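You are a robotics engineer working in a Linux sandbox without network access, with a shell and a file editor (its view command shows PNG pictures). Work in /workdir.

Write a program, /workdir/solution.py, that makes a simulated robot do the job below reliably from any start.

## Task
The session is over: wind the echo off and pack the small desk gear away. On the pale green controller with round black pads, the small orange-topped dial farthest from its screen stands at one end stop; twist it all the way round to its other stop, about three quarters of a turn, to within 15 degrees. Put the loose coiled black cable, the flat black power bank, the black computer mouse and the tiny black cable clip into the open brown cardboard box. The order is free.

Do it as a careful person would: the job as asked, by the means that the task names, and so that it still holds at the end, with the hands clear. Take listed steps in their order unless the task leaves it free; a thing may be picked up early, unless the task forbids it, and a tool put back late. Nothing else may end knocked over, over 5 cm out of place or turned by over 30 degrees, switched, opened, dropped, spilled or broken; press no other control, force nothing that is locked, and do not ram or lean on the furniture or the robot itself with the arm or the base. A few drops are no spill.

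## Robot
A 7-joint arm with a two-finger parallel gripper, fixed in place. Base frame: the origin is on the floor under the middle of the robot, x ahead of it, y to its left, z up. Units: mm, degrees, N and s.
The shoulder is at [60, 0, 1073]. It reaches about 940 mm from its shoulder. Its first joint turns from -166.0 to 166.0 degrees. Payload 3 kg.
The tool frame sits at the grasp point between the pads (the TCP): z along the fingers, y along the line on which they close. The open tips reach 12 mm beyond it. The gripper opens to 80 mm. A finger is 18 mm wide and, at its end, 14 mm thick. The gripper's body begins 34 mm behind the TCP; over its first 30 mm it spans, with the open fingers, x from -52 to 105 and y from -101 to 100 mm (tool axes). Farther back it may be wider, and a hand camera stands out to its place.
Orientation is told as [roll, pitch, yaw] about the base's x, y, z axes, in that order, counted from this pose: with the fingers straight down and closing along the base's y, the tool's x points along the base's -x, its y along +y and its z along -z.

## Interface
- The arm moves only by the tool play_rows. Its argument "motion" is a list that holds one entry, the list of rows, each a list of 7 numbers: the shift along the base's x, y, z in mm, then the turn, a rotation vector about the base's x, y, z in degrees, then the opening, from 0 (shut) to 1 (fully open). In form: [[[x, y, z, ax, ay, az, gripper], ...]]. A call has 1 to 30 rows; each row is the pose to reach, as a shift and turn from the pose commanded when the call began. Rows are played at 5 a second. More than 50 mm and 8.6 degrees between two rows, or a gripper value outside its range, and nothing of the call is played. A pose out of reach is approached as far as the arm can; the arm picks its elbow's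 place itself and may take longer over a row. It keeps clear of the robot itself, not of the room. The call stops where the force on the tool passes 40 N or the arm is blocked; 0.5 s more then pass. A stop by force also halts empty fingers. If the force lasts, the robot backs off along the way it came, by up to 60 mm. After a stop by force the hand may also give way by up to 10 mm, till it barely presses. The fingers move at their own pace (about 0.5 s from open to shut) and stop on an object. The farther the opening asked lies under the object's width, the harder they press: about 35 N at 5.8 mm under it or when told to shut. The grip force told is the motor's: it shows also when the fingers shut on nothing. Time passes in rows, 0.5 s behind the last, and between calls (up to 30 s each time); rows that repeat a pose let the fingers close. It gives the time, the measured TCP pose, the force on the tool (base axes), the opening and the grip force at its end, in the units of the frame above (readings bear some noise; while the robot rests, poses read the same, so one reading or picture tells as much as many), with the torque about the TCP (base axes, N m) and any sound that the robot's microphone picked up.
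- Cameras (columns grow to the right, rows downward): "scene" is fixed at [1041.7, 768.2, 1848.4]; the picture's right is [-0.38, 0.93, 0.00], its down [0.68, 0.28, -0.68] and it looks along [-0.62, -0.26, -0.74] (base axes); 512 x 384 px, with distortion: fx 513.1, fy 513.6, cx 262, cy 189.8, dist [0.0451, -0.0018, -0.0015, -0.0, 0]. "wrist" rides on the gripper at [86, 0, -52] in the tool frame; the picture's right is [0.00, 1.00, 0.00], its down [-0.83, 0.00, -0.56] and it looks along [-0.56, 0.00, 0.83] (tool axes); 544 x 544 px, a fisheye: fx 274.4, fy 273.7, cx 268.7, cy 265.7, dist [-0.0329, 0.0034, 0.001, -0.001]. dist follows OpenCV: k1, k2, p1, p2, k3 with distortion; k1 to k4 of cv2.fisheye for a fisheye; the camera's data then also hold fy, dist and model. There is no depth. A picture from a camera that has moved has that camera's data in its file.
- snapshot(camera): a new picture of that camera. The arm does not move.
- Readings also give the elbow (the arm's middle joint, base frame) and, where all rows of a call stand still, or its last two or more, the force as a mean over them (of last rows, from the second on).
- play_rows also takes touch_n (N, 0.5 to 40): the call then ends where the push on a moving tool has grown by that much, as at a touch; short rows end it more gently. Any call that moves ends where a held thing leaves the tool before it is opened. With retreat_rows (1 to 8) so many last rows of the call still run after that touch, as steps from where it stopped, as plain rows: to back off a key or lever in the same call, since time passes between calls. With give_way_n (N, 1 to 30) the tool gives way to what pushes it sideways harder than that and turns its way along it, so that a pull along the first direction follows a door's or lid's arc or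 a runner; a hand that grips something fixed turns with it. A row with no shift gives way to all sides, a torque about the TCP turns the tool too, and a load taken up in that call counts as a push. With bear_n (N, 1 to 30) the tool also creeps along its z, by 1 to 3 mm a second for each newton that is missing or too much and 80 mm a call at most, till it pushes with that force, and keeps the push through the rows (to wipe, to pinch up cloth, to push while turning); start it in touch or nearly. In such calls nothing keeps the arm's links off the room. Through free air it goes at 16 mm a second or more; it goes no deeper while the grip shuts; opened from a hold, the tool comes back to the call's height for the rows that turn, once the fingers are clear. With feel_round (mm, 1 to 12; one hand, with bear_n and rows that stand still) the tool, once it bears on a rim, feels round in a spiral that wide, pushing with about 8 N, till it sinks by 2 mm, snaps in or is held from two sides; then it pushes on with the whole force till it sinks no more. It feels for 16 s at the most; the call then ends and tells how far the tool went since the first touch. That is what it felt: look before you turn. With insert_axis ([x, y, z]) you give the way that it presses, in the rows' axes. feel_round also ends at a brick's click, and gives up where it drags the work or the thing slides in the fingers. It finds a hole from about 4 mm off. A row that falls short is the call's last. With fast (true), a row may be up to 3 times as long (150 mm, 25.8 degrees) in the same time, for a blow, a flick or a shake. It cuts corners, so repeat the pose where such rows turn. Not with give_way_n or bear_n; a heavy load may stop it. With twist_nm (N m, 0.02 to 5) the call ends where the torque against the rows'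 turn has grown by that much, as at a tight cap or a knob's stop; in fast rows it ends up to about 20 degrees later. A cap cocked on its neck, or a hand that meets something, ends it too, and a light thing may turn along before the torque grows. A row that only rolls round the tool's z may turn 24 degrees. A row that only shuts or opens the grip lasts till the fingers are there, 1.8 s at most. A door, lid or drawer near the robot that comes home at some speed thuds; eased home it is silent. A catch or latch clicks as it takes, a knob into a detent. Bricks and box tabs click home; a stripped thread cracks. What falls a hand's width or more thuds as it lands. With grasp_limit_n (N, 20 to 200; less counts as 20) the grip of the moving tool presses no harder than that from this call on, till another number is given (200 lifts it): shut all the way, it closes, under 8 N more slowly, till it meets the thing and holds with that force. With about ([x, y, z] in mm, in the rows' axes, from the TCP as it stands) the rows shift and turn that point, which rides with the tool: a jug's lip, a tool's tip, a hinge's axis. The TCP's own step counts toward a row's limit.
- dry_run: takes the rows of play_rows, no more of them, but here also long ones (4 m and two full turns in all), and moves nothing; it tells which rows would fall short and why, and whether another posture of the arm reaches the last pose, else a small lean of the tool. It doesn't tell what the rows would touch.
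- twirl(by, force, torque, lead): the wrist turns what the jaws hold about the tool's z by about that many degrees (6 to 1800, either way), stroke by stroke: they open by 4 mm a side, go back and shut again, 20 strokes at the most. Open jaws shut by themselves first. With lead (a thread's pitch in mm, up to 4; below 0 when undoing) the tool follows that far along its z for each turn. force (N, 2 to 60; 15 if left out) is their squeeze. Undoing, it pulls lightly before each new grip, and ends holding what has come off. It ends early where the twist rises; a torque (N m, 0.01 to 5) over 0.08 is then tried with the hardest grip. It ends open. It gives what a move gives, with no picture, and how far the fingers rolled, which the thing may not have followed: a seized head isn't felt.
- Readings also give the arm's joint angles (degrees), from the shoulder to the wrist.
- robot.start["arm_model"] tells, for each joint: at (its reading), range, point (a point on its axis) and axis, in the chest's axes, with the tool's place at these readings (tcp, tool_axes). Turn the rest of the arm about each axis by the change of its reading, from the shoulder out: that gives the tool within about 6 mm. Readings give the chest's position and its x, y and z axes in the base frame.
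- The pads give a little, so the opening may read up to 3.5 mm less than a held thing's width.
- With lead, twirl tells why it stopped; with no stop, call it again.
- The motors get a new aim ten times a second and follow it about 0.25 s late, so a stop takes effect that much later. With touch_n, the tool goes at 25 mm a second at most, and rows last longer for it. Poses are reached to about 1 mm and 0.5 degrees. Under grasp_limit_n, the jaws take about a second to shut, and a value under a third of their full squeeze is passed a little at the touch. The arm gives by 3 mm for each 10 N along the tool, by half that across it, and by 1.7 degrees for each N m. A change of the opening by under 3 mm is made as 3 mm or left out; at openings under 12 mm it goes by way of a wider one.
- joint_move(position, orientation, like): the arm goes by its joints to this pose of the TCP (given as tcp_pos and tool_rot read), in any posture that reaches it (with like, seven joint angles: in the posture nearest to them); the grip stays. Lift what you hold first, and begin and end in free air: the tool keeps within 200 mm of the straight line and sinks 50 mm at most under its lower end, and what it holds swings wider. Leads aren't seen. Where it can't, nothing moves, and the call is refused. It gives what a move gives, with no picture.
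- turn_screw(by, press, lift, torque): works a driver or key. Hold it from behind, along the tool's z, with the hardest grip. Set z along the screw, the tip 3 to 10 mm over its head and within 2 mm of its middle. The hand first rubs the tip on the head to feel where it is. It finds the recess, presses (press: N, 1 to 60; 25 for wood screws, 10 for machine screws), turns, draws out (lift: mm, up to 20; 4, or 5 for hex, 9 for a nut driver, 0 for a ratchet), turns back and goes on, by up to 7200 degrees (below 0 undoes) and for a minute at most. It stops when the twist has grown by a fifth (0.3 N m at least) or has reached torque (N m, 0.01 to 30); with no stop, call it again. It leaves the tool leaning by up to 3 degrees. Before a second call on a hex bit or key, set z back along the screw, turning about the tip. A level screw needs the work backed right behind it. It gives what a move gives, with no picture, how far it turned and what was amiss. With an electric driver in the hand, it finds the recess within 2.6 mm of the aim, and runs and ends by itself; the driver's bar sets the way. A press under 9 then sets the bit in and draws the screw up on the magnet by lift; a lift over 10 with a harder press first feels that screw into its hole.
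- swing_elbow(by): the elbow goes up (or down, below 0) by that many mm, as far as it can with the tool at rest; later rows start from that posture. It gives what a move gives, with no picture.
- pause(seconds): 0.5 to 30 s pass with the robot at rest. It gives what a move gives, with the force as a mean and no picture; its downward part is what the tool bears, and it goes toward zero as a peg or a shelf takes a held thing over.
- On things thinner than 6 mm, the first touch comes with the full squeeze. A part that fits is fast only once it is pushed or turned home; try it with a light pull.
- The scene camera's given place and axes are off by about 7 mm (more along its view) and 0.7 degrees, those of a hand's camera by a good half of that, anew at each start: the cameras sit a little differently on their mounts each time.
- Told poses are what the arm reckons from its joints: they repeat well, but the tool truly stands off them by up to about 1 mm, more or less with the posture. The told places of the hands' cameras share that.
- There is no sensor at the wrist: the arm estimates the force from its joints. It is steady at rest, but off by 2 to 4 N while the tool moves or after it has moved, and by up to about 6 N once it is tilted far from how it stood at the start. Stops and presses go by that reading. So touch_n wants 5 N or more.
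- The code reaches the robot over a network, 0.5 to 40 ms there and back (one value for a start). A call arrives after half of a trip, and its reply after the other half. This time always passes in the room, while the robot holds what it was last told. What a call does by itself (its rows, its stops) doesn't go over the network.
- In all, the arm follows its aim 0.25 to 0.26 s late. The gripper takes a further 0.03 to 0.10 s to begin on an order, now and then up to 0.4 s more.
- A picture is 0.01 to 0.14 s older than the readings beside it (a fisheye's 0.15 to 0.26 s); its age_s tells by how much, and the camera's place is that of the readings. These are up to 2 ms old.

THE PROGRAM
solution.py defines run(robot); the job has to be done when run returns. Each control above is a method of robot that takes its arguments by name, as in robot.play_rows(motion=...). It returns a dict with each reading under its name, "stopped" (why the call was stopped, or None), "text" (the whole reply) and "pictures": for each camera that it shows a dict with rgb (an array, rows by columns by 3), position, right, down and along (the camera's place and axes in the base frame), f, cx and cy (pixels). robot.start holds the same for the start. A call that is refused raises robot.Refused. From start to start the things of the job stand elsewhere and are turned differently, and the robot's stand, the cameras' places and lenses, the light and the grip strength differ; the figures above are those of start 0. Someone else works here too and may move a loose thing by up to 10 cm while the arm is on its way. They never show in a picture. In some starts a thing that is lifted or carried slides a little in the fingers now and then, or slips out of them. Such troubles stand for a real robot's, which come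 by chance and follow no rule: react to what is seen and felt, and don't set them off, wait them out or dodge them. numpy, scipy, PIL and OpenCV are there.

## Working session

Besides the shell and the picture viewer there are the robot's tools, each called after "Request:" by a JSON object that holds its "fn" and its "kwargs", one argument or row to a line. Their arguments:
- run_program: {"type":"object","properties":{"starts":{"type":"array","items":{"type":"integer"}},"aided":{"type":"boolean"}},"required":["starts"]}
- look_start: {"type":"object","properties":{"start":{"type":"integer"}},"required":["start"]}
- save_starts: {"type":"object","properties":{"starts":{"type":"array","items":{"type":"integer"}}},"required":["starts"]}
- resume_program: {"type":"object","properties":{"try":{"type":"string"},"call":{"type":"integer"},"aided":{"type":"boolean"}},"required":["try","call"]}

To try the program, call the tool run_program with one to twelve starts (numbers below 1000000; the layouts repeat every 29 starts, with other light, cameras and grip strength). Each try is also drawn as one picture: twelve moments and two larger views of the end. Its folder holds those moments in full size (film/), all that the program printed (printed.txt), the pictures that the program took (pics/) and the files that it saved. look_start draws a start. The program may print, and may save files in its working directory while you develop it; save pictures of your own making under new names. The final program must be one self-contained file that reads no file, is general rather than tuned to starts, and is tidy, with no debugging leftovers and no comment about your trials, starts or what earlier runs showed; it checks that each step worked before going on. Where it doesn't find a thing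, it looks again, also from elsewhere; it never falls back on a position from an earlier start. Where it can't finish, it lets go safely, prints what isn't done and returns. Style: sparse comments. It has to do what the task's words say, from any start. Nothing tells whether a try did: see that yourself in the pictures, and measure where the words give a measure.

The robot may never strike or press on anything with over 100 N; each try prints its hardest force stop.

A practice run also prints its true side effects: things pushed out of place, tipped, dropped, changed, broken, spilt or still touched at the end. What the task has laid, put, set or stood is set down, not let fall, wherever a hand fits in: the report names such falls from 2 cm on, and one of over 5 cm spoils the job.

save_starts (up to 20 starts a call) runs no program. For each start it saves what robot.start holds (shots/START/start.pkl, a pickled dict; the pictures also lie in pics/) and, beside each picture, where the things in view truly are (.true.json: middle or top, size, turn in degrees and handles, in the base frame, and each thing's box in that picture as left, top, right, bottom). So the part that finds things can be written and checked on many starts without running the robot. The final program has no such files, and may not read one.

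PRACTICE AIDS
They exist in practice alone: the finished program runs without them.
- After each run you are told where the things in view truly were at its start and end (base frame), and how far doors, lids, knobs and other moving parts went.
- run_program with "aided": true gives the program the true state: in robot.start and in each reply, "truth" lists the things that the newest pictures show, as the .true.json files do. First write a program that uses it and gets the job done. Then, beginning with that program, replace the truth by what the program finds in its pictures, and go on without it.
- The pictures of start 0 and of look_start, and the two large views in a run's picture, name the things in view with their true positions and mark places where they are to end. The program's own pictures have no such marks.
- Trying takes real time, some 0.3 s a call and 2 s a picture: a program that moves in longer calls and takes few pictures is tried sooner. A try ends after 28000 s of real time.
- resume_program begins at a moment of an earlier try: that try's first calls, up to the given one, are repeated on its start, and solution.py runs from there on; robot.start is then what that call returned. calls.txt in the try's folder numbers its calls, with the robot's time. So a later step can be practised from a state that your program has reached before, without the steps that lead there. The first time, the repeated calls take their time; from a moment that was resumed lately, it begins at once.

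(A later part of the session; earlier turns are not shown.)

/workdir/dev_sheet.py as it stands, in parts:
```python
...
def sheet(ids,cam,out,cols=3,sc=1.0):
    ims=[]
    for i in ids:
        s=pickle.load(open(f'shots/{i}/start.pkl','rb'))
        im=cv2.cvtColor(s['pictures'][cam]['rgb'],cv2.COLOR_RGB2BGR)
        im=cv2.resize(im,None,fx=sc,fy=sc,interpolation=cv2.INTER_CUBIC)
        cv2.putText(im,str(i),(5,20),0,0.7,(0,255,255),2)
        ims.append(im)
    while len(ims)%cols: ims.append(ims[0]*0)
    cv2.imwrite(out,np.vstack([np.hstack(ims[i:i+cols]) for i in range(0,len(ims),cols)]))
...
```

View /workdir/v/s1.png

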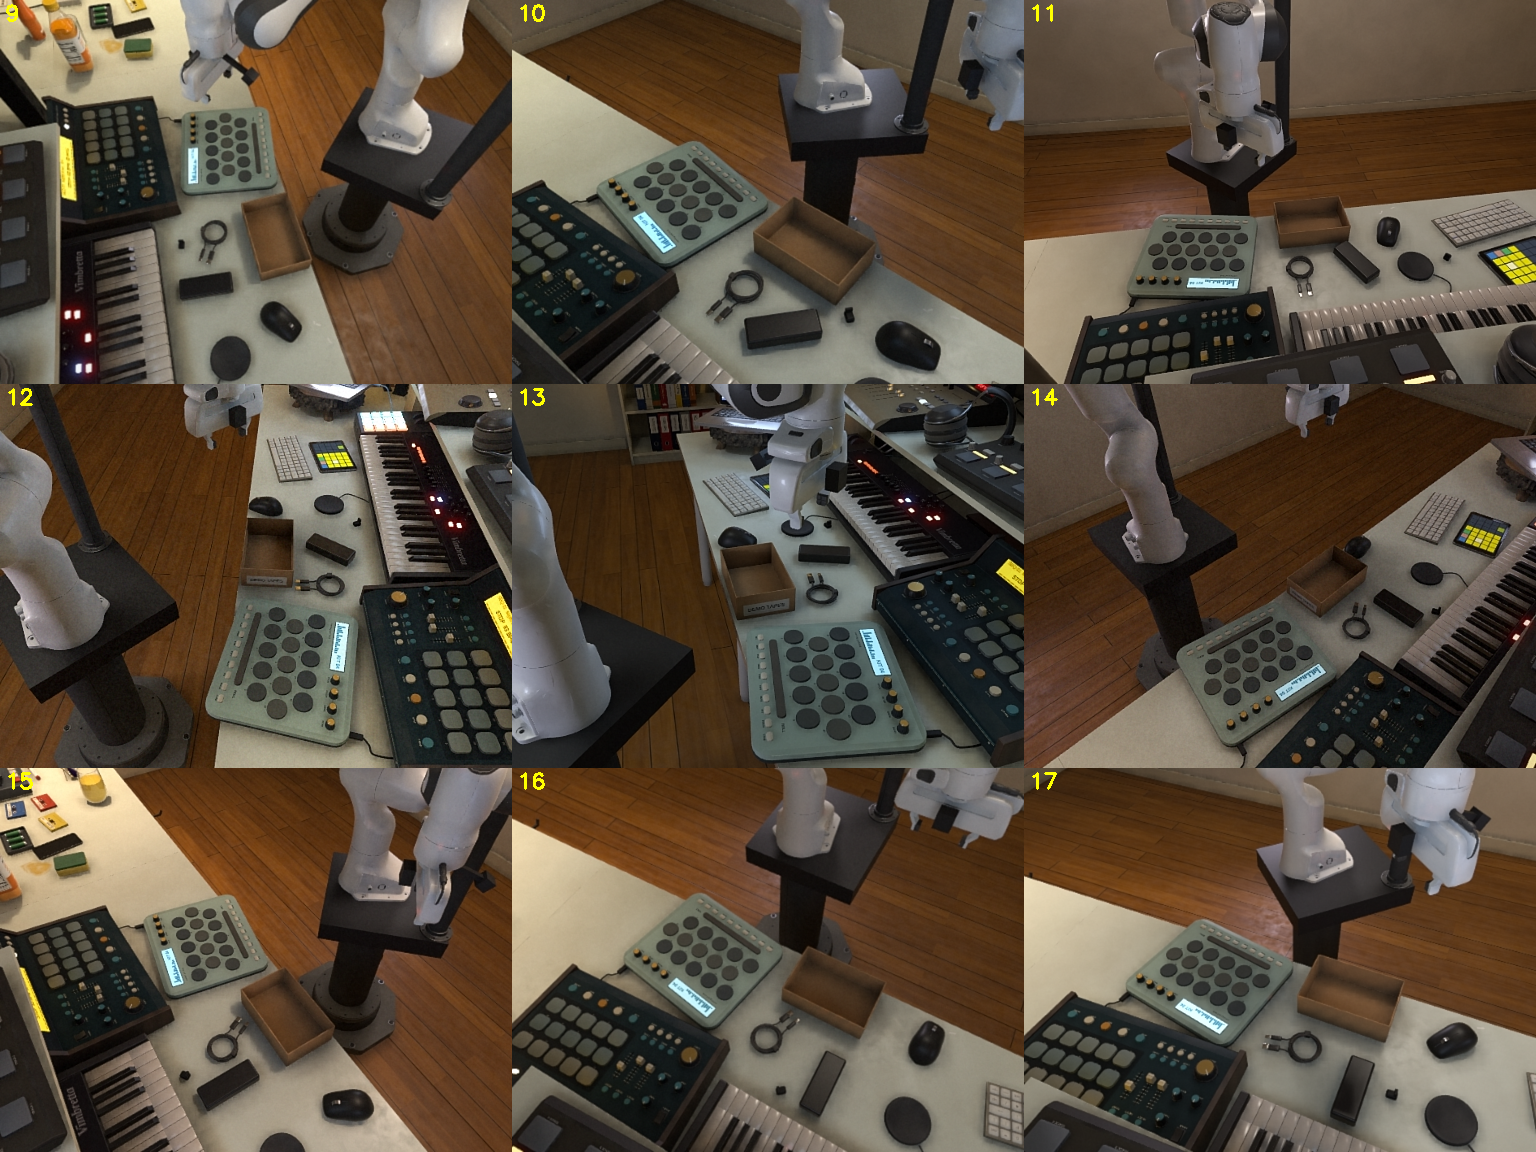

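View /workdir/v/s2.png

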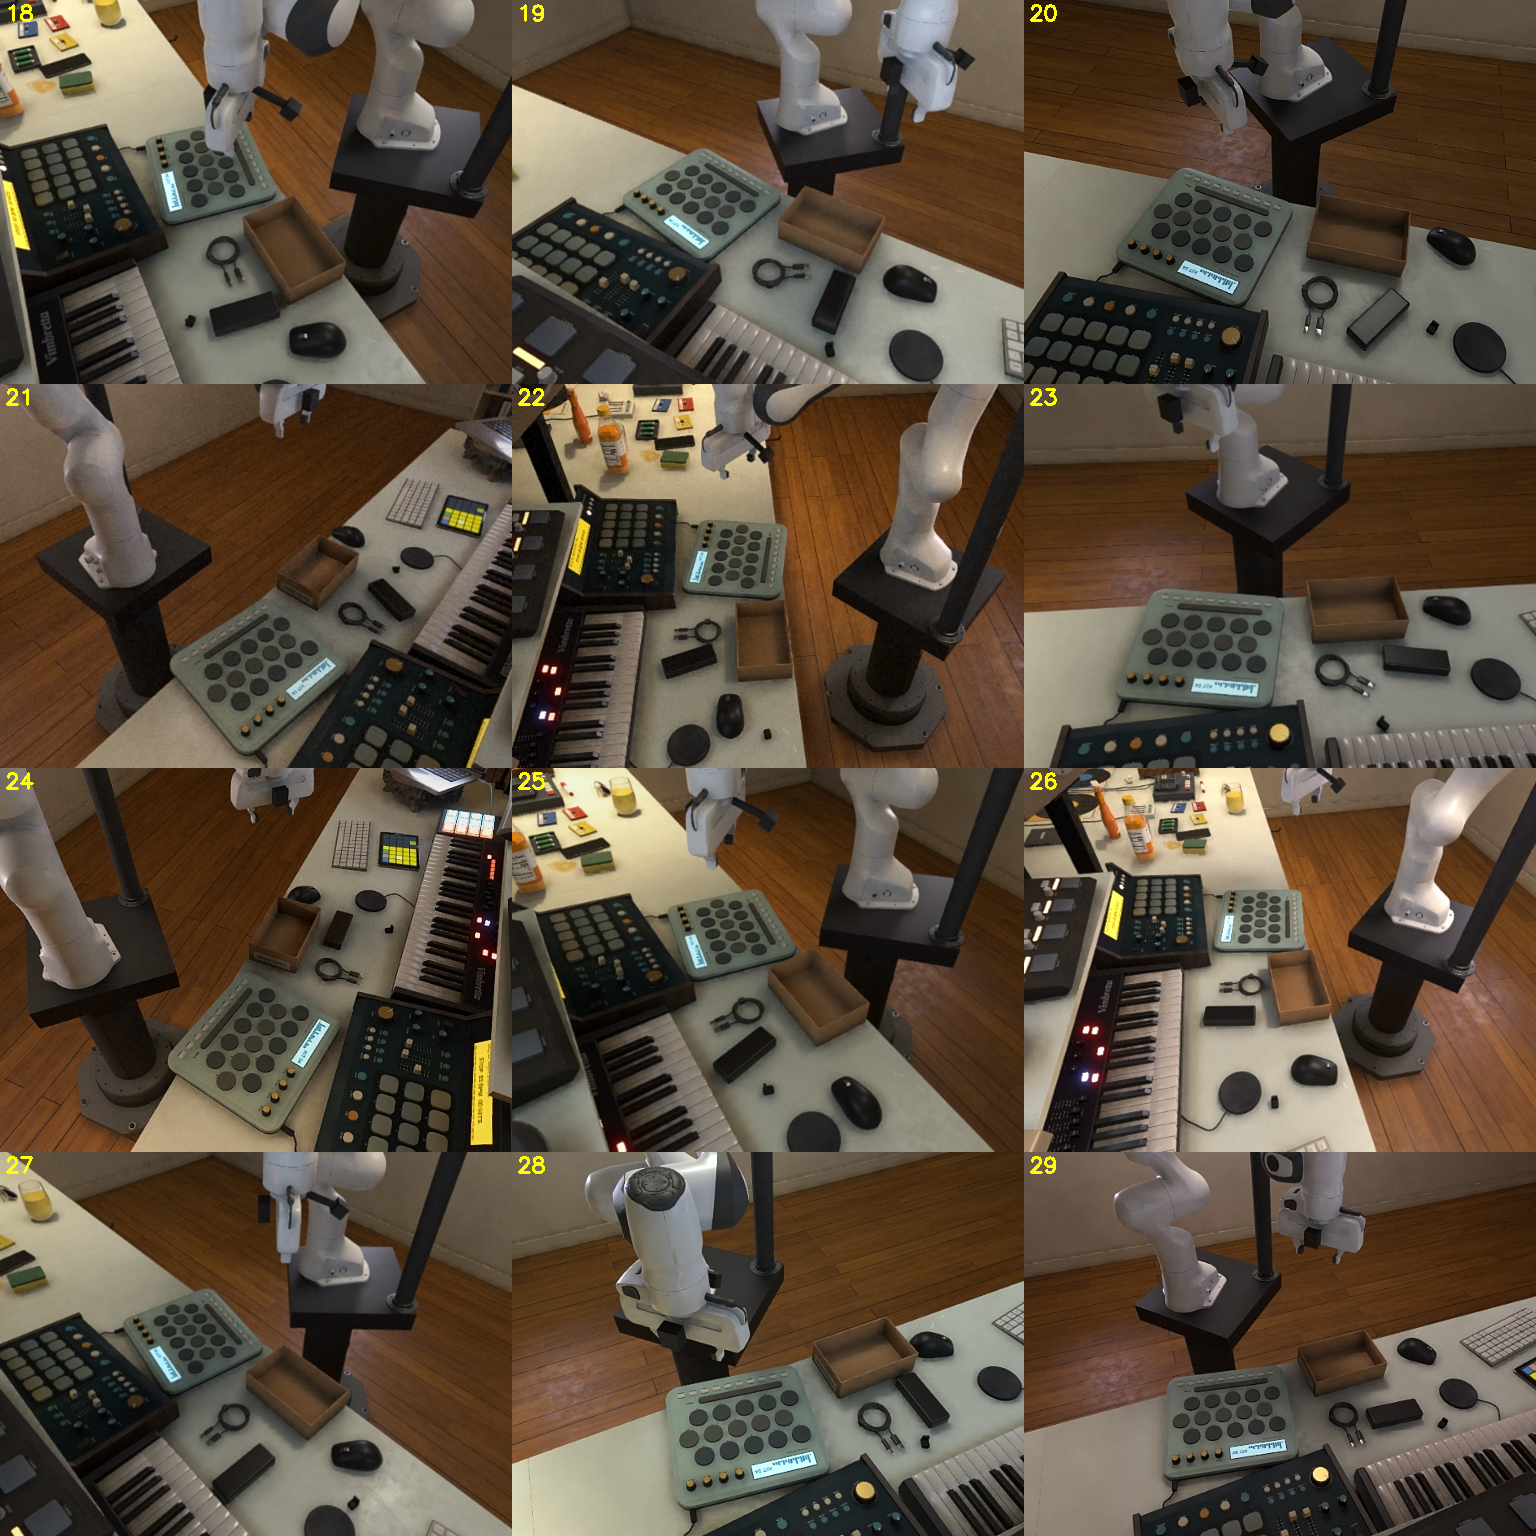

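```bash
cd /workdir; cat > dev_cam.py <<'E'
import numpy as np, cv2, json, pickle
def axes(p): return np.array([p['right'],p['down'],p['along']],float)
def project(p,P):
    P=np.asarray(P,float); c=(P-np.asarray(p['position']))@axes(p).T
    x,y,z=c[...,0],c[...,1],c[...,2]; d=p['dist']
    if p['model']=='fisheye':
        r=np.hypot(x,y)+1e-9; t=np.arctan2(r,z); t2=t*t
        td=t*(1+t2*(d[0]+t2*(d[1]+t2*(d[2]+t2*d[3]))))
        u,v=x/r*td,y/r*td
    else:
        x,y=x/z,y/z; r2=x*x+y*y; k=1+r2*(d[0]+r2*(d[1]+r2*d[4]))
        u=x*k+2*d[2]*x*y+d[3]*(r2+2*x*x); v=y*k+d[2]*(r2+2*y*y)+2*d[3]*x*y
    return np.stack([u*p['f']+p['cx'],v*p['fy']+p['cy']],-1)
def rays(p,uv):
    uv=np.asarray(uv,float).reshape(-1,2); d=np.asarray(p['dist'],float)
    x=(uv[:,0]-p['cx'])/p['f']; y=(uv[:,1]-p['cy'])/p['fy']
    if p['model']=='fisheye':
        td=np.hypot(x,y)+1e-9; t=td.copy()
        for _ in range(12):
            t2=t*t; t=td/(1+t2*(d[0]+t2*(d[1]+t2*(d[2]+t2*d[3]))))
        c=np.stack([x/td*np.sin(t),y/td*np.sin(t),np.cos(t)],-1)
    else:
        q=cv2.undistortPoints(np.stack([x,y],-1)[:,None],np.eye(3),d)[:,0]
        c=np.c_[q,np.ones(len(q))]; c/=np.linalg.norm(c,axis=1)[:,None]
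    return c@axes(p)
def truth(i):
    T={}
    for c in ('scene','wrist'):
        for t in json.load(open(f'shots/{i}/pics/000_{c}.true.json'))['things']: T[t['name']]=t
    return T
def start(i): return pickle.load(open(f'shots/{i}/start.pkl','rb'))
def deskframe(i):
    T=truth(i); d=np.array(T['pad controller echo dial']['centre'][:2])
    a=np.pi/4 if d[1]>0 else 0
    u=np.array([np.cos(a),np.sin(a)]); v=np.array([-u[1],u[0]])
    return d,u,v
def ortho(p,o,ex,ey,w,h,res,z):
    a,b=np.meshgrid(np.arange(w)*res,np.arange(h)*res)
    P=np.stack([o[0]+a*ex[0]+b*ey[0],o[1]+a*ex[1]+b*ey[1],a*0+z],-1)
    m=project(p,P).astype(np.float32)
    return cv2.remap(p['rgb'],m[...,0],m[...,1],cv2.INTER_CUBIC)
E
python3 - <<'E'
from dev_cam import *
ims=[]
for i in [1,5,6,8,22,12]:
    d,u,v=deskframe(i); p=start(i)['pictures']['scene']
    o=d+v*1100+u*600
    im=ortho(p,o,-v,-u,750,475,2,740)[...,::-1].copy()
    for k in range(0,750,50): cv2.line(im,(k,0),(k,475),(90,90,90),1); cv2.putText(im,str(1100-2*k),(k,10),0,0.35,(0,255,255))
    for k in range(0,475,50): cv2.line(im,(0,k),(750,k),(90,90,90),1); cv2.putText(im,str(600-2*k),(0,k),0,0.35,(0,255,255))
    ims.append(im)
cv2.imwrite('v/o.png',np.vstack([np.hstack(ims[i:i+2]) for i in (0,2,4)]))
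for i in range(29):
    d,u,v=deskframe(i); T=truth(i)
    print(i,'robot',[int((np.array([60,0])-d)@e) for e in (u,v)],[(int((T[n]['centre'][:2]-d)@u),int((T[n]['centre'][:2]-d)@v)) for n in ['tape box','coiled cable','power bank','computer mouse','cable clip']], 'r',[int(np.hypot(T[n]['centre'][0]-60,T[n]['centre'][1])) for n in ['pad controller echo dial','tape box','coiled cable','power bank','computer mouse','cable clip']])
E
```

```text
0 robot [-576, 115] [(-134, 458), (24, 403), (46, 519), (-115, 684), (107, 615)] r [588, 559, 667, 742, 731, 847]
1 robot [-576, 216] [(-134, 458), (24, 403), (28, 505), (-125, 635), (119, 607)] r [616, 504, 630, 671, 616, 798]
2 robot [-527, 216] [(-135, 458), (-7, 420), (60, 528), (-82, 644), (68, 413)] r [570, 461, 558, 665, 617, 627]
3 robot [-559, 209] [(-143, 517), (31, 422), (8, 578), (-161, 717), (106, 637)] r [596, 517, 627, 676, 645, 790]
4 robot [-559, 159] [(-134, 459), (26, 404), (14, 533), (-114, 708), (136, 689)] r [581, 520, 634, 684, 706, 874]
5 robot [-627, 166] [(-135, 458), (24, 403), (82, 598), (-97, 640), (-109, 745)] r [648, 572, 693, 831, 711, 777]
6 robot [-627, 166] [(-134, 458), (24, 403), (50, 514), (-92, 659), (-20, 794)] r [648, 572, 693, 761, 727, 873]
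7 robot [-626, 216] [(-140, 448), (-4, 392), (-16, 578), (-171, 656), (41, 601)] r [662, 538, 646, 708, 633, 771]
8 robot [-576, 166] [(-134, 459), (8, 381), (35, 473), (-145, 685), (-62, 733)] r [600, 530, 623, 684, 674, 764]
9 robot [-576, 166] [(-134, 459), (25, 414), (63, 537), (-89, 663), (106, 410)] r [600, 530, 651, 740, 696, 725]
10 robot [-627, 116] [(-134, 459), (24, 403), (31, 518), (-78, 696), (-65, 591)] r [637, 600, 712, 771, 798, 735]
11 robot [-576, 166] [(-134, 459), (25, 404), (11, 554), (-84, 680), (26, 806)] r [600, 530, 647, 704, 712, 879]
12 robot [-576, 216] [(-134, 458), (5, 369), (32, 496), (-149, 680), (118, 619)] r [616, 504, 602, 670, 630, 804]
13 robot [-527, 216] [(-135, 458), (4, 413), (62, 546), (-137, 677), (127, 699)] r [570, 461, 567, 676, 604, 814]
14 robot [-609, 209] [(-134, 459), (12, 416), (61, 529), (-172, 651), (138, 597)] r [643, 536, 654, 742, 621, 841]
15 robot [-627, 166] [(-135, 458), (11, 435), (60, 528), (-130, 699), (130, 458)] r [648, 572, 693, 777, 728, 811]
16 robot [-559, 159] [(-134, 459), (13, 383), (61, 529), (-131, 690), (116, 459)] r [581, 520, 614, 722, 682, 738]
17 robot [-576, 166] [(-134, 459), (12, 390), (60, 528), (-126, 685), (38, 598)] r [600, 530, 630, 733, 686, 752]
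18 robot [-576, 216] [(-134, 458), (-6, 402), (15, 537), (-80, 644), (113, 497)] r [616, 504, 600, 673, 655, 745]
19 robot [-526, 166] [(-134, 458), (13, 408), (20, 540), (-94, 655), (114, 574)] r [552, 489, 591, 663, 653, 760]
20 robot [-627, 166] [(-134, 458), (24, 403), (35, 521), (-169, 657), (28, 623)] r [648, 572, 693, 751, 671, 799]
21 robot [-559, 159] [(-134, 459), (26, 404), (59, 504), (-157, 667), (18, 623)] r [581, 520, 634, 707, 647, 740]
22 robot [-576, 166] [(-134, 459), (25, 404), (48, 497), (-47, 648), (-129, 699)] r [600, 530, 647, 707, 715, 695]
23 robot [-627, 215] [(-134, 458), (12, 406), (-5, 560), (-134, 671), (122, 464)] r [663, 549, 667, 710, 671, 789]
24 robot [-577, 166] [(-135, 458), (24, 403), (-12, 545), (-147, 639), (116, 604)] r [601, 530, 647, 680, 639, 821]
25 robot [-526, 166] [(-134, 458), (24, 403), (65, 504), (-60, 695), (65, 592)] r [552, 489, 600, 682, 705, 729]
26 robot [-577, 166] [(-135, 458), (4, 411), (48, 511), (-125, 692), (-28, 745)] r [601, 530, 631, 715, 694, 798]
27 robot [-577, 166] [(-135, 458), (24, 403), (79, 521), (-116, 654), (-29, 708)] r [601, 530, 647, 747, 671, 771]
28 robot [-527, 115] [(-135, 458), (24, 403), (10, 518), (-109, 635), (98, 465)] r [540, 521, 622, 671, 666, 717]
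```

View /workdir/v/o.png

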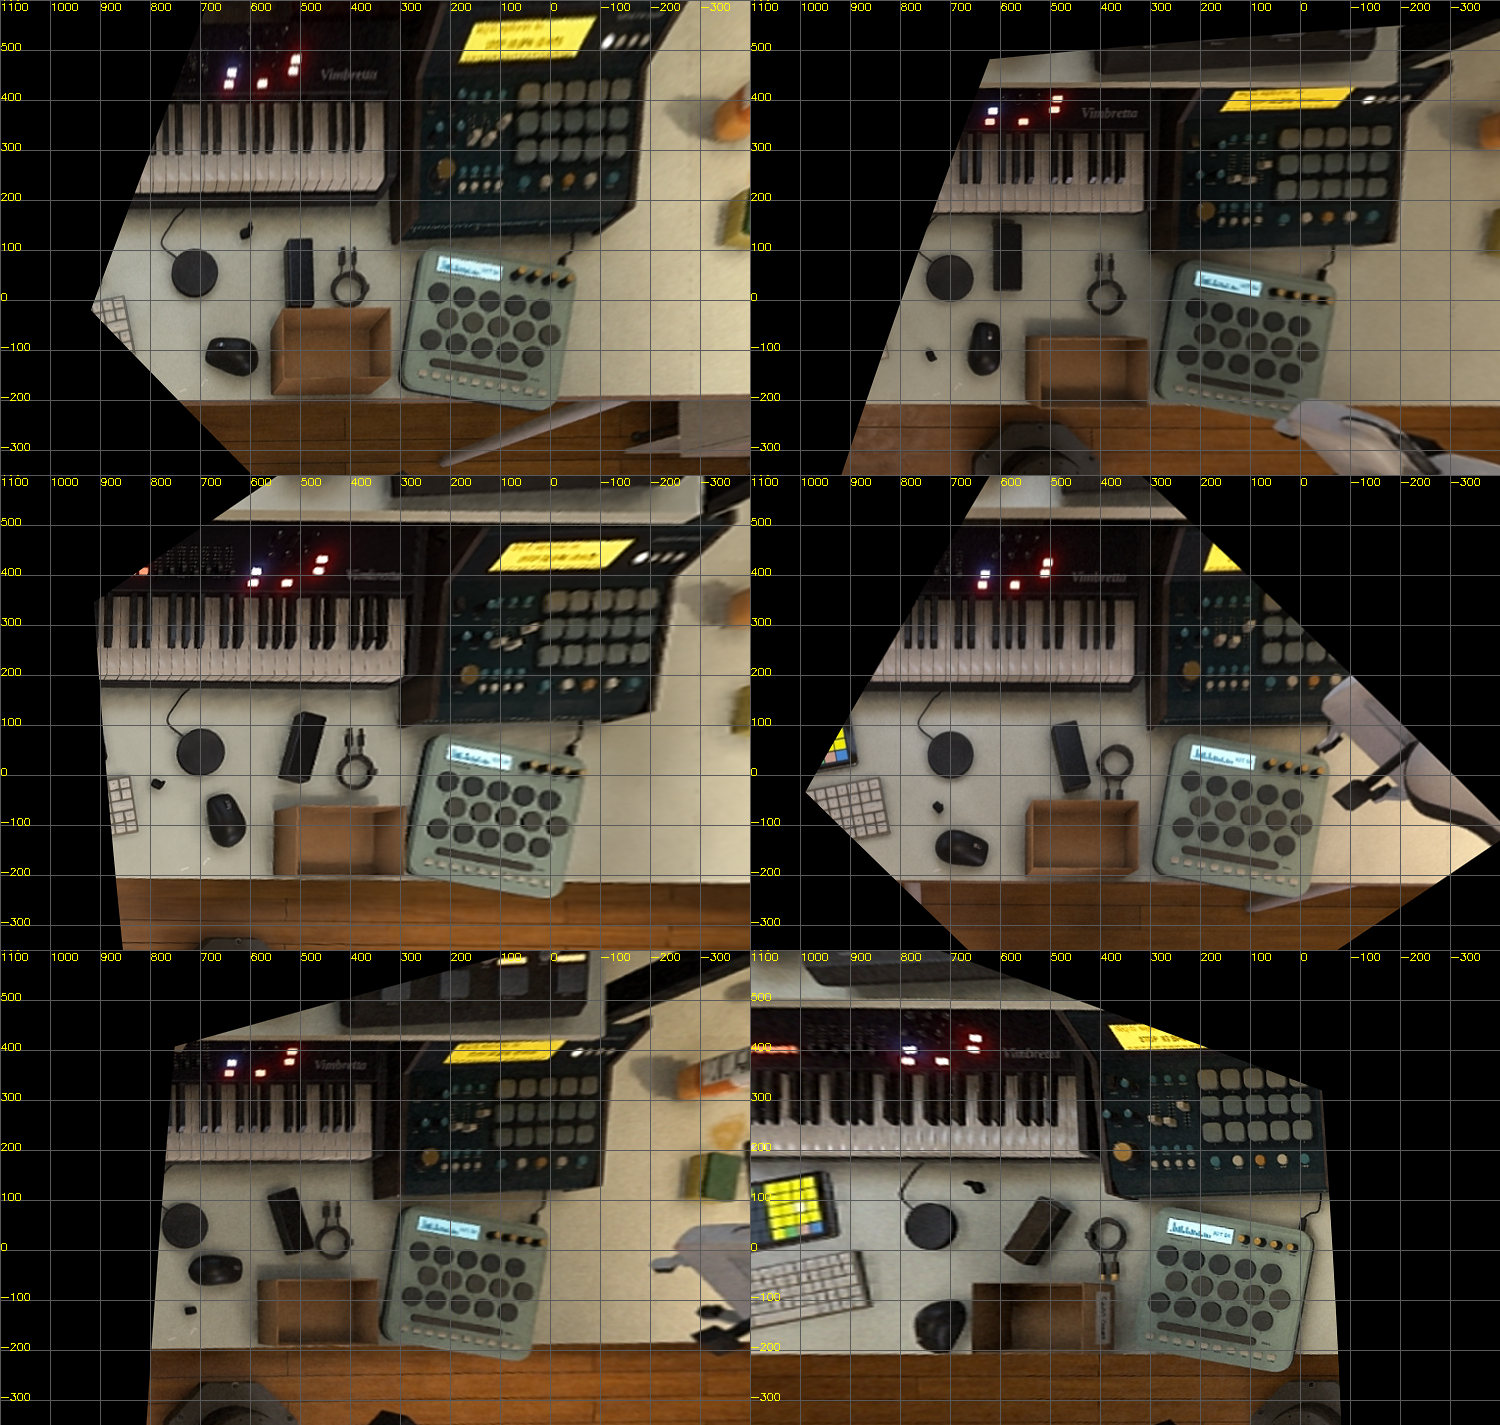

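```bash
cd /workdir; cat > dev_base.py <<'E'
import numpy as np, pickle, time
from scipy.spatial.transform import Rotation as Rot
R0=np.diag([-1.,1.,-1.])
def rot_of(rpy): return Rot.from_euler('xyz',rpy,degrees=True).as_matrix()@R0
def down(yaw,pitch=0): return Rot.from_euler('z',yaw,degrees=True).as_matrix()@Rot.from_euler('y',pitch,degrees=True).as_matrix()@R0
class Arm:
    def __init__(s,robot):
        s.r=robot; s.last=robot.start; s.p=np.array(robot.start['tcp_pos'],float); s.R=rot_of(robot.start['tool_rot']); s.g=min(1,robot.start['width']/80); s.log=[]
    def go(s,p=None,R=None,g=None,step=40,astep=8,hold=0,**kw):
        p=s.p if p is None else np.array(p,float); R=s.R if R is None else R
        if g is not None: s.g=g
        while True:
            d=p-s.p; w=Rot.from_matrix(R@s.R.T).as_rotvec(degrees=True)
            n=max(1,int(np.ceil(max(np.linalg.norm(d)/step,np.linalg.norm(w)/astep))))
            m=min(n,30-hold)
            rows=[[*(d*k/n),*(w*k/n),s.g] for k in range(1,m+1)]
            if m==n: rows+=[rows[-1]]*hold
            t=time.time()
            r=s.r.play_rows(motion=[[[float(x) for x in q] for q in rows]],**kw); s.last=r
            print('go',np.round(p,1),'->',r['tcp_pos'],r['tool_rot'],'F',r['ft_force'],r['ft_torque'],'w',r['width'],r['grasp_force'],r['stopped'],list(r.get('pictures',{})),r['joint angles'],'t',r['time'])
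            if r['stopped']:
                s.p=np.array(r['tcp_pos'],float); s.R=rot_of(r['tool_rot']); print(r['text']); return r
            s.p=s.p+d*m/n; s.R=Rot.from_rotvec(w*m/n,degrees=True).as_matrix()@s.R
            if m==n: return r
    def snap(s,tag,cam='wrist'):
        r=s.r.snapshot(camera=cam); s.log.append((tag,dict(r))); return r
    def save(s): pickle.dump(s.log,open('log.pkl','wb'))
E
cat > dev_e1.py <<'E'
def run(robot):
    a=Arm(robot)
    T={t['name']:t for t in robot.start['truth']}
    print(list(T))
    d=np.array(T['pad controller echo dial']['centre'],float)
    ang=45 if d[1]>0 else 0
    u=np.array([np.cos(np.radians(ang)),np.sin(np.radians(ang)),0]); v=np.array([-u[1],u[0],0]); Z=np.array([0,0,1.])
    o=d*[1,1,0]
    r=a.go(o-50*u+550*v+1050*Z,down(ang),hold=2); print(r['text']); print(r.keys())
    print(a.snap('over')['text'])
    a.go(o-50*u+550*v+950*Z,down(ang),hold=2); a.snap('over2')
    a.go(o-50*u+550*v+1000*Z,down(ang,20),hold=2); a.snap('over3')
    for n in ['tape box','coiled cable','power bank','computer mouse','cable clip']:
        c=np.array(T[n]['centre'])*[1,1,0]
        for yaw in (0,90):
            a.go(c+870*Z,down(ang+yaw),hold=2); a.snap(n)
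    a.go(a.p+100*Z)
    for yaw,h in ((0,950),(0,870),(60,870),(120,870),(-60,870),(0,820)):
        a.go(o+h*Z,down(ang+yaw),hold=2); a.snap('dial')
    a.go(g=0.3,hold=3); a.snap('dial')
    a.snap('sc','scene')
    a.go(g=0,hold=3); a.snap('dial')
    a.go(a.p+100*Z)
    a.save()
E
cat dev_base.py dev_e1.py > solution.py
```

```text
(no output)
```

Request:
{"fn": "run_program", "kwargs": {
  "starts": [1],
  "aided": true
}}

```text
start 1: the program ran to its end; ended at 63 s after 45 calls; force stops 0; side effects: none; picture: runs/003_start1/film.png
truly, at the start (base frame, mm): pad controller echo dial middle [621.0, 255.0, 768.0], turned to 270.0 degrees (shut 0.0, open 270.0); coiled cable middle [353.0, 558.0, 747.0], turned 45.0 degrees; tape box middle [202.0, 484.0, 771.0], turned -45.0 degrees; power bank middle [284.0, 633.0, 753.0], turned -44.0 degrees; computer mouse middle [83.0, 616.0, 761.0], turned 27.0 degrees; cable clip middle [276.0, 769.0, 751.0], turned -27.0 degrees; pad controller pad eight middle [476.0, 285.0, 762.0], slid to -0.0 (shut 0.0, open 2.0); pad controller pad nine middle [504.0, 244.0, 762.0], slid to -0.0 (shut 0.0, open 2.0); pad controller pad fourteen middle [528.0, 291.0, 762.0], slid to -0.0 (shut 0.0, open 2.0); pad controller pad four middle [452.0, 238.0, 762.0], slid to -0.0 (shut 0.0, open 2.0); pad controller pad thirteen middle [499.0, 332.0, 762.0], slid to -0.0 (shut 0.0, open 2.0); pad controller pad three middle [424.0, 279.0, 762.0], slid to -0.0 (shut 0.0, open 2.0); pad controller pad seven middle [447.0, 326.0, 762.0], slid to -0.0 (shut 0.0, open 2.0); pad controller pad fifteen middle [556.0, 250.0, 762.0], slid to -0.0 (shut 0.0, open 2.0); pad controller pitch dial middle [568.0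, 331.0, 768.0], turned to 100.0 degrees (shut 0.0, open 270.0); pad controller pad five middle [481.0, 197.0, 762.0], slid to -0.0 (shut 0.0, open 2.0)
truly, at the end (base frame, mm): pad controller echo dial middle [621.0, 255.0, 768.0], turned to 270.0 degrees (shut 0.0, open 270.0); coiled cable middle [353.0, 558.0, 747.0], turned 45.0 degrees; tape box middle [202.0, 484.0, 771.0], turned -45.0 degrees; power bank middle [284.0, 633.0, 753.0], turned -44.0 degrees; computer mouse middle [83.0, 616.0, 761.0], turned 27.0 degrees; cable clip middle [276.0, 769.0, 751.0], turned -27.0 degrees; pad controller drive dial middle [603.0, 280.0, 768.0], turned to 160.0 degrees (shut 0.0, open 270.0); pad controller filter dial middle [586.0, 306.0, 768.0], turned to 130.0 degrees (shut 0.0, open 270.0); pad controller pad fifteen middle [556.0, 250.0, 762.0], slid to -0.0 (shut 0.0, open 2.0); pad controller pitch dial middle [568.0, 331.0, 768.0], turned to 100.0 degrees (shut 0.0, open 270.0); pad controller pad fourteen middle [528.0, 291.0, 762.0], slid to -0.0 (shut 0.0, open 2.0); pad controller pad ten middle [533.0, 203.0, 762.0], slid to -0.0 (shut 0.0, open 2.0); sampler save key middle [730.0, 364.0, 807.0], slid to -0.0 (shut 0.0, open 2.0); sampler record key middle [701.0, 391.0, 807.0], slid to -0.0 (shut 0.0, open 2.0); pad controller pad nine middle [504.0, 244.0, 762.0], slid to -0.0 (shut 0.0, open 2.0); sampler erase key middle [759.0, 336.0, 807.0], slid to -0.0 (shut 0.0, open 2.0)
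truly, parts that move: pad controller echo dial turns from 0 (shut) to 270 (open) degrees: 270 at the start, 270 to 270 on the way, 270 at the end; pad controller pad eight slides from 0 (shut) to 2 (open) mm: -0 at the start, -0 to -0 on the way, -0 at the end; pad controller pad nine slides from 0 (shut) to 2 (open) mm: -0 at the start, -0 to -0 on the way, -0 at the end; pad controller pad fourteen slides from 0 (shut) to 2 (open) mm: -0 at the start, -0 to -0 on the way, -0 at the end; pad controller pad four slides from 0 (shut) to 2 (open) mm: -0 at the start, -0 to -0 on the way, -0 at the end; pad controller pad thirteen slides from 0 (shut) to 2 (open) mm: -0 at the start, -0 to -0 on the way, -0 at the end; pad controller pad three slides from 0 (shut) to 2 (open) mm: -0 at the start, -0 to -0 on the way, -0 at the end; pad controller pad seven slides from 0 (shut) to 2 (open) mm: -0 at the start, -0 to -0 on the way, -0 at the end
] [0.14, 0.05, -0.06] w 79.9 0.2 None [] [44.5, 39.7, 30.1, 97.7, -25.1, 49.5, -49.5] t 25.0
go [ 83. 616. 870.] -> [83.4, 615.9, 870.0] [-0.1, -0.1, 45.0] F [1.7, -0.4, 1.2] [0.11, 0.18, -0.09] w 79.9 0.0 None [] [70.4, 28.4, 18.2, 112.4, -13.3, 41.1, 51.5] t 28.3
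go [ 83. 616. 870.] -> [83.6, 616.1, 869.9] [-0.1, 0.0, 134.9] F [0.2, -0.7, 0.0] [0.11, 0.08, 0.02] w 79.9 0.1 None [] [56.5, 32.0, 33.0, 111.7, -24.9, 43.4, -31.0] t 31.6
go [276. 769. 870.] -> [275.7, 768.8, 870.1] [-0.1, -0.2, 45.1] F [1.1, 0.2, 0.2] [0.07, 0.11, -0.02] w 79.9 0.1 None [] [69.1, 65.6, 11.7, 44.8, -11.5, 70.3, 32.9] t 35.0
go [276. 769. 870.] -> [276.1, 768.8, 869.5] [0.0, -0.1, 134.8] F [0.0, -1.2, 0.8] [0.23, 0.04, 0.02] w 79.9 0.1 None [] [64.2, 67.0, 22.8, 44.6, -22.0, 71.3, -53.9] t 38.3
go [276. 769. 970.] -> [276.0, 768.6, 970.6] [-0.1, -0.2, 134.8] F [0.5, -0.5, -0.2] [0.18, 0.14, -0.01] w 79.9 0.2 None [] [66.3, 64.1, 23.1, 34.6, -20.6, 83.5, -55.6] t 39.4
go [621. 255. 950.] -> [621.1, 254.9, 950.1] [0.1, 0.0, 45.1] F [0.2, -0.7, -0.3] [0.18, 0.07, 0.03] w 79.9 0.0 None [] [19.8, 19.5, 4.9, 111.1, -2.0, 49.6, -19.3] t 43.7
go [621. 255. 870.] -> [620.5, 255.4, 869.7] [0.1, 0.0, 45.1] F [0.1, 0.1, 0.2] [0.04, 0.09, -0.02] w 79.9 0.0 None [] [20.0, 27.1, 4.6, 112.7, -3.1, 40.3, -18.6] t 45.0
go [621. 255. 870.] -> [620.8, 255.1, 870.2] [-0.1, 0.0, 105.1] F [1.2, 0.1, -0.1] [0.08, 0.13, -0.02] w 79.9 0.1 None [] [9.6, 27.9, 15.5, 112.7, -11.1, 40.7, -73.4] t 47.6
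go [621. 255. 870.] -> [621.3, 255.0, 870.2] [0.2, 0.0, 164.8] F [1.0, 0.1, -0.2] [0.18, 0.05, -0.02] w 79.9 0.0 None [] [-0.7, 30.1, 26.3, 111.9, -19.5, 42.5, -127.6] t 50.1
go [621. 255. 870.] -> [621.1, 254.7, 870.1] [0.3, -0.2, -14.9] F [2.1, -0.5, 0.6] [0.14, 0.26, 0.03] w 79.9 0.1 None [] [29.9, 27.1, -5.7, 113.0, 4.2, 39.8, 36.5] t 55.6
go [621. 255. 820.] -> [621.2, 254.9, 820.0] [0.0, 0.2, 44.7] F [1.0, -0.8, 1.0] [0.19, 0.27, 0.09] w 79.9 0.1 None [] [19.1, 33.0, 5.4, 112.0, -5.2, 35.4, -16.9] t 58.1
go [621. 255. 820.] -> [621.2, 254.9, 820.0] [0.0, 0.2, 44.7] F [1.0, -0.8, 1.1] [0.19, 0.28, 0.1] w 23.9 0.1 None [] [19.1, 32.9, 5.4, 112.0, -5.2, 35.4, -16.9] t 59.9
go [621. 255. 820.] -> [621.2, 254.9, 820.0] [0.0, 0.2, 44.7] F [1.0, -0.7, 1.1] [0.19, 0.28, 0.09] w 0.0 31.9 None [] [19.1, 32.9, 5.4, 112.0, -5.2, 35.4, -16.9] t 61.4
go [621. 255. 920.] -> [620.7, 255.1, 919.9] [0.0, 0.1, 44.7] F [0.8, 0.0, -0.3] [0.12, 0.15, 0.05] w 0.0 31.9 None [] [18.0, 22.2, 6.8, 112.0, -3.6, 46.1, -17.9] t 62.5
```

```bash
cd /workdir; ls runs/003_start1 runs/003_start1/pics | head -70; head -60 runs/003_start1/printed.txt | cut -c1-330; python3 - <<'E'
import pickle,cv2,numpy as np
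L=pickle.load(open('runs/003_start1/log.pkl','rb'))
ims=[]
for k,(tag,r) in enumerate(L):
    if 'wrist' in r['pictures']:
        im=r['pictures']['wrist']['rgb'][...,::-1].copy(); cv2.putText(im,f'{k} {tag}',(5,20),0,0.6,(0,255,255),2); ims.append(im)
for n in range(0,len(ims),6):
    q=ims[n:n+6]; q+= [q[0]*0]*(6-len(q))
    cv2.imwrite(f'v/e{n//6}.png',np.vstack([np.hstack(q[:3]),np.hstack(q[3:])]))
E
```

```text
runs/003_start1:
calls.txt
film
film.png
log.pkl
pics
printed.txt
solution.py

runs/003_start1/pics:
000_scene.json
000_scene.png
000_wrist.json
000_wrist.png
002_wrist.json
002_wrist.png
004_wrist.json
004_wrist.png
007_wrist.json
007_wrist.png
009_wrist.json
009_wrist.png
012_wrist.json
012_wrist.png
014_wrist.json
014_wrist.png
017_wrist.json
017_wrist.png
019_wrist.json
019_wrist.png
022_wrist.json
022_wrist.png
024_wrist.json
024_wrist.png
027_wrist.json
027_wrist.png
029_wrist.json
029_wrist.png
032_wrist.json
032_wrist.png
036_wrist.json
036_wrist.png
038_wrist.json
038_wrist.png
040_wrist.json
040_wrist.png
043_wrist.json
043_wrist.png
046_wrist.json
046_wrist.png
048_wrist.json
048_wrist.png
050_wrist.json
050_wrist.png
051_scene.json
051_scene.png
053_wrist.json
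053_wrist.png
['pad controller echo dial', 'coiled cable', 'tape box', 'power bank', 'computer mouse', 'cable clip', 'pad controller pad eight', 'pad controller pad nine', 'pad controller pad fourteen', 'pad controller pad four', 'pad controller pad thirteen', 'pad controller pad three', 'pad controller pad seven', 'pad controller pad fifteen
go [ 196.7  608.6 1050. ] -> [196.7, 608.5, 1050.2] [0.0, 0.1, 45.1] F [-0.1, -1.3, -0.2] [0.2, -0.16, -0.04] w 79.9 0.1 None [] [55.1, 15.3, 24.4, 103.1, -6.9, 63.2, 36.8] t 3.4
time: 3.4
tcp_pos: [196.7, 608.5, 1050.2]
tool_rot: [0.0, 0.1, 45.1]
ft_force: [-0.1, -1.3, -0.2]
mean force: [-0.35, -0.7, -0.05]
ft_torque: [0.2, -0.16, -0.04]
width: 79.9
grasp_force: 0.1
joint angles: [55.1, 15.3, 24.4, 103.1, -6.9, 63.2, 36.8]
elbow: [121.1, 147.2, 1358.0]
joints allow a turn about the tool's z of: [80.0, -270.0]
chest position: [0.2, 0.1, 1073.1]
chest axes: [[1.0, 0.0, 0.0], [0.0, 1.0, 0.0], [0.0, 0.0, 1.0]]
dict_keys(['stopped', 'text', 'time', 'tcp_pos', 'tool_rot', 'ft_force', 'mean force', 'ft_torque', 'width', 'grasp_force', 'joint angles', 'elbow', "joints allow a turn about the tool's z of", 'chest position', 'chest axes', 'truth', 'pictures'])
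taken
go [196.7 608.6 950. ] -> [196.3, 608.3, 949.9] [0.0, 0.1, 45.1] F [1.2, 0.2, 0.3] [0.04, 0.16, 0.08] w 79.9 0.0 None [] [56.0, 22.2, 23.0, 109.2, -10.9, 50.8, 39.4] t 4.9
go [ 196.7  608.6 1000. ] -> [196.9, 608.8, 1000.1] [0.1, 19.8, 45.0] F [1.1, 0.2, 1.1] [0.06, 0.16, -0.14] w 79.9 0.1 None [] [54.0, 29.6, 25.3, 88.7, -1.5, 80.8, 33.5] t 6.4
go [202. 484. 870.] -> [202.5, 483.9, 870.3] [0.1, 0.0, 45.0] F [-0.1, 1.1, 0.5] [0.04, 0.03, 0.02] w 79.9 0.1 None [] [50.5, 13.4, 22.3, 136.6, -9.6, 31.3, 35.5] t 8.3
go [202. 484. 870.] -> [202.1, 483.8, 870.3] [0.0, 0.1, 134.8] F [-1.2, -0.4, -0.1] [0.16, -0.15, -0.01] w 79.9 0.0 None [] [38.8, 15.0, 33.6, 136.3, -15.8, 32.2, -50.0] t 11.7
go [353. 558. 870.] -> [352.8, 557.4, 870.2] [0.2, -0.1, 45.0] F [0.6, -1.4, -0.2] [0.13, -0.08, 0.01] w 79.9 0.1 None [] [49.7, 29.6, 13.3, 109.5, -9.5, 41.7, 23.4] t 15.0
go [353. 558. 870.] -> [352.8, 558.0, 870.1] [0.1, 0.2, 134.8] F [2.2, 0.7, -0.2] [0.07, 0.3, -0.07] w 79.9 0.1 None [] [34.9, 33.0, 29.4, 108.4, -22.6, 44.6, -58.0] t 18.3
go [284. 633. 870.] -> [284.3, 632.9, 869.5] [0.2, 0.1, 45.0] F [-0.4, -0.3, -0.1] [0.13, -0.17, 0.01] w 79.9 0.1 None [] [58.1, 36.1, 14.0, 98.5, -11.0, 46.8, 32.1] t 21.6
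go [284. 633. 870.] -> [283.9, 633.1, 869.8] [0.1, 0.1, 134.9] F [0.3, -0.1, -0.1] [0.14, 0.05, -0.06] w 79.9 0.2 None [] [44.5, 39.7, 30.1, 97.7, -25.1, 49.5, -49.5] t 25.0
go [ 83. 616. 870.] -> [83.4, 615.9, 870.0] [-0.1, -0.1, 45.0] F [1.7, -0.4, 1.2] [0.11, 0.18, -0.09] w 79.9 0.0 None [] [70.4, 28.4, 18.2, 112.4, -13.3, 41.1, 51.5] t 28.3
go [ 83. 616. 870.] -> [83.6, 616.1, 869.9] [-0.1, 0.0, 134.9] F [0.2, -0.7, 0.0] [0.11, 0.08, 0.02] w 79.9 0.1 None [] [56.5, 32.0, 33.0, 111.7, -24.9, 43.4, -31.0] t 31.6
go [276. 769. 870.] -> [275.7, 768.8, 870.1] [-0.1, -0.2, 45.1] F [1.1, 0.2, 0.2] [0.07, 0.11, -0.02] w 79.9 0.1 None [] [69.1, 65.6, 11.7, 44.8, -11.5, 70.3, 32.9] t 35.0
go [276. 769. 870.] -> [276.1, 768.8, 869.5] [0.0, -0.1, 134.8] F [0.0, -1.2, 0.8] [0.23, 0.04, 0.02] w 79.9 0.1 None [] [64.2, 67.0, 22.8, 44.6, -22.0, 71.3, -53.9] t 38.3
go [276. 769. 970.] -> [276.0, 768.6, 970.6] [-0.1, -0.2, 134.8] F [0.5, -0.5, -0.2] [0.18, 0.14, -0.01] w 79.9 0.2 None [] [66.3, 64.1, 23.1, 34.6, -20.6, 83.5, -55.6] t 39.4
go [621. 255. 950.] -> [621.1, 254.9, 950.1] [0.1, 0.0, 45.1] F [0.2, -0.7, -0.3] [0.18, 0.07, 0.03] w 79.9 0.0 None [] [19.8, 19.5, 4.9, 111.1, -2.0, 49.6, -19.3] t 43.7
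go [621. 255. 870.] -> [620.5, 255.4, 869.7] [0.1, 0.0, 45.1] F [0.1, 0.1, 0.2] [0.04, 0.09, -0.02] w 79.9 0.0 None [] [20.0, 27.1, 4.6, 112.7, -3.1, 40.3, -18.6] t 45.0
go [621. 255. 870.] -> [620.8, 255.1, 870.2] [-0.1, 0.0, 105.1] F [1.2, 0.1, -0.1] [0.08, 0.13, -0.02] w 79.9 0.1 None [] [9.6, 27.9, 15.5, 112.7, -11.1, 40.7, -73.4] t 47.6
go [621. 255. 870.] -> [621.3, 255.0, 870.2] [0.2, 0.0, 164.8] F [1.0, 0.1, -0.2] [0.18, 0.05, -0.02] w 79.9 0.0 None [] [-0.7, 30.1, 26.3, 111.9, -19.5, 42.5, -127.6] t 50.1
go [621. 255. 870.] -> [621.1, 254.7, 870.1] [0.3, -0.2, -14.9] F [2.1, -0.5, 0.6] [0.14, 0.26, 0.03] w 79.9 0.1 None [] [29.9, 27.1, -5.7, 113.0, 4.2, 39.8, 36.5] t 55.6
go [621. 255. 820.] -> [621.2, 254.9, 820.0] [0.0, 0.2, 44.7] F [1.0, -0.8, 1.0] [0.19, 0.27, 0.09] w 79.9 0.1 None [] [19.1, 33.0, 5.4, 112.0, -5.2, 35.4, -16.9] t 58.1
go [621. 255. 820.] -> [621.2, 254.9, 820.0] [0.0, 0.2, 44.7] F [1.0, -0.8, 1.1] [0.19, 0.28, 0.1] w 23.9 0.1 None [] [19.1, 32.9, 5.4, 112.0, -5.2, 35.4, -16.9] t 59.9
go [621. 255. 820.] -> [621.2, 254.9, 820.0] [0.0, 0.2, 44.7] F [1.0, -0.7, 1.1] [0.19, 0.28, 0.09] w 0.0 31.9 None [] [19.1, 32.9, 5.4, 112.0, -5.2, 35.4, -16.9] t 61.4
go [621. 255. 920.] -> [620.7, 255.1, 919.9] [0.0, 0.1, 44.7] F [0.8, 0.0, -0.3] [0.12, 0.15, 0.05] w 0.0 31.9 None [] [18.0, 22.2, 6.8, 112.0, -3.6, 46.1, -17.9] t 62.5
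```

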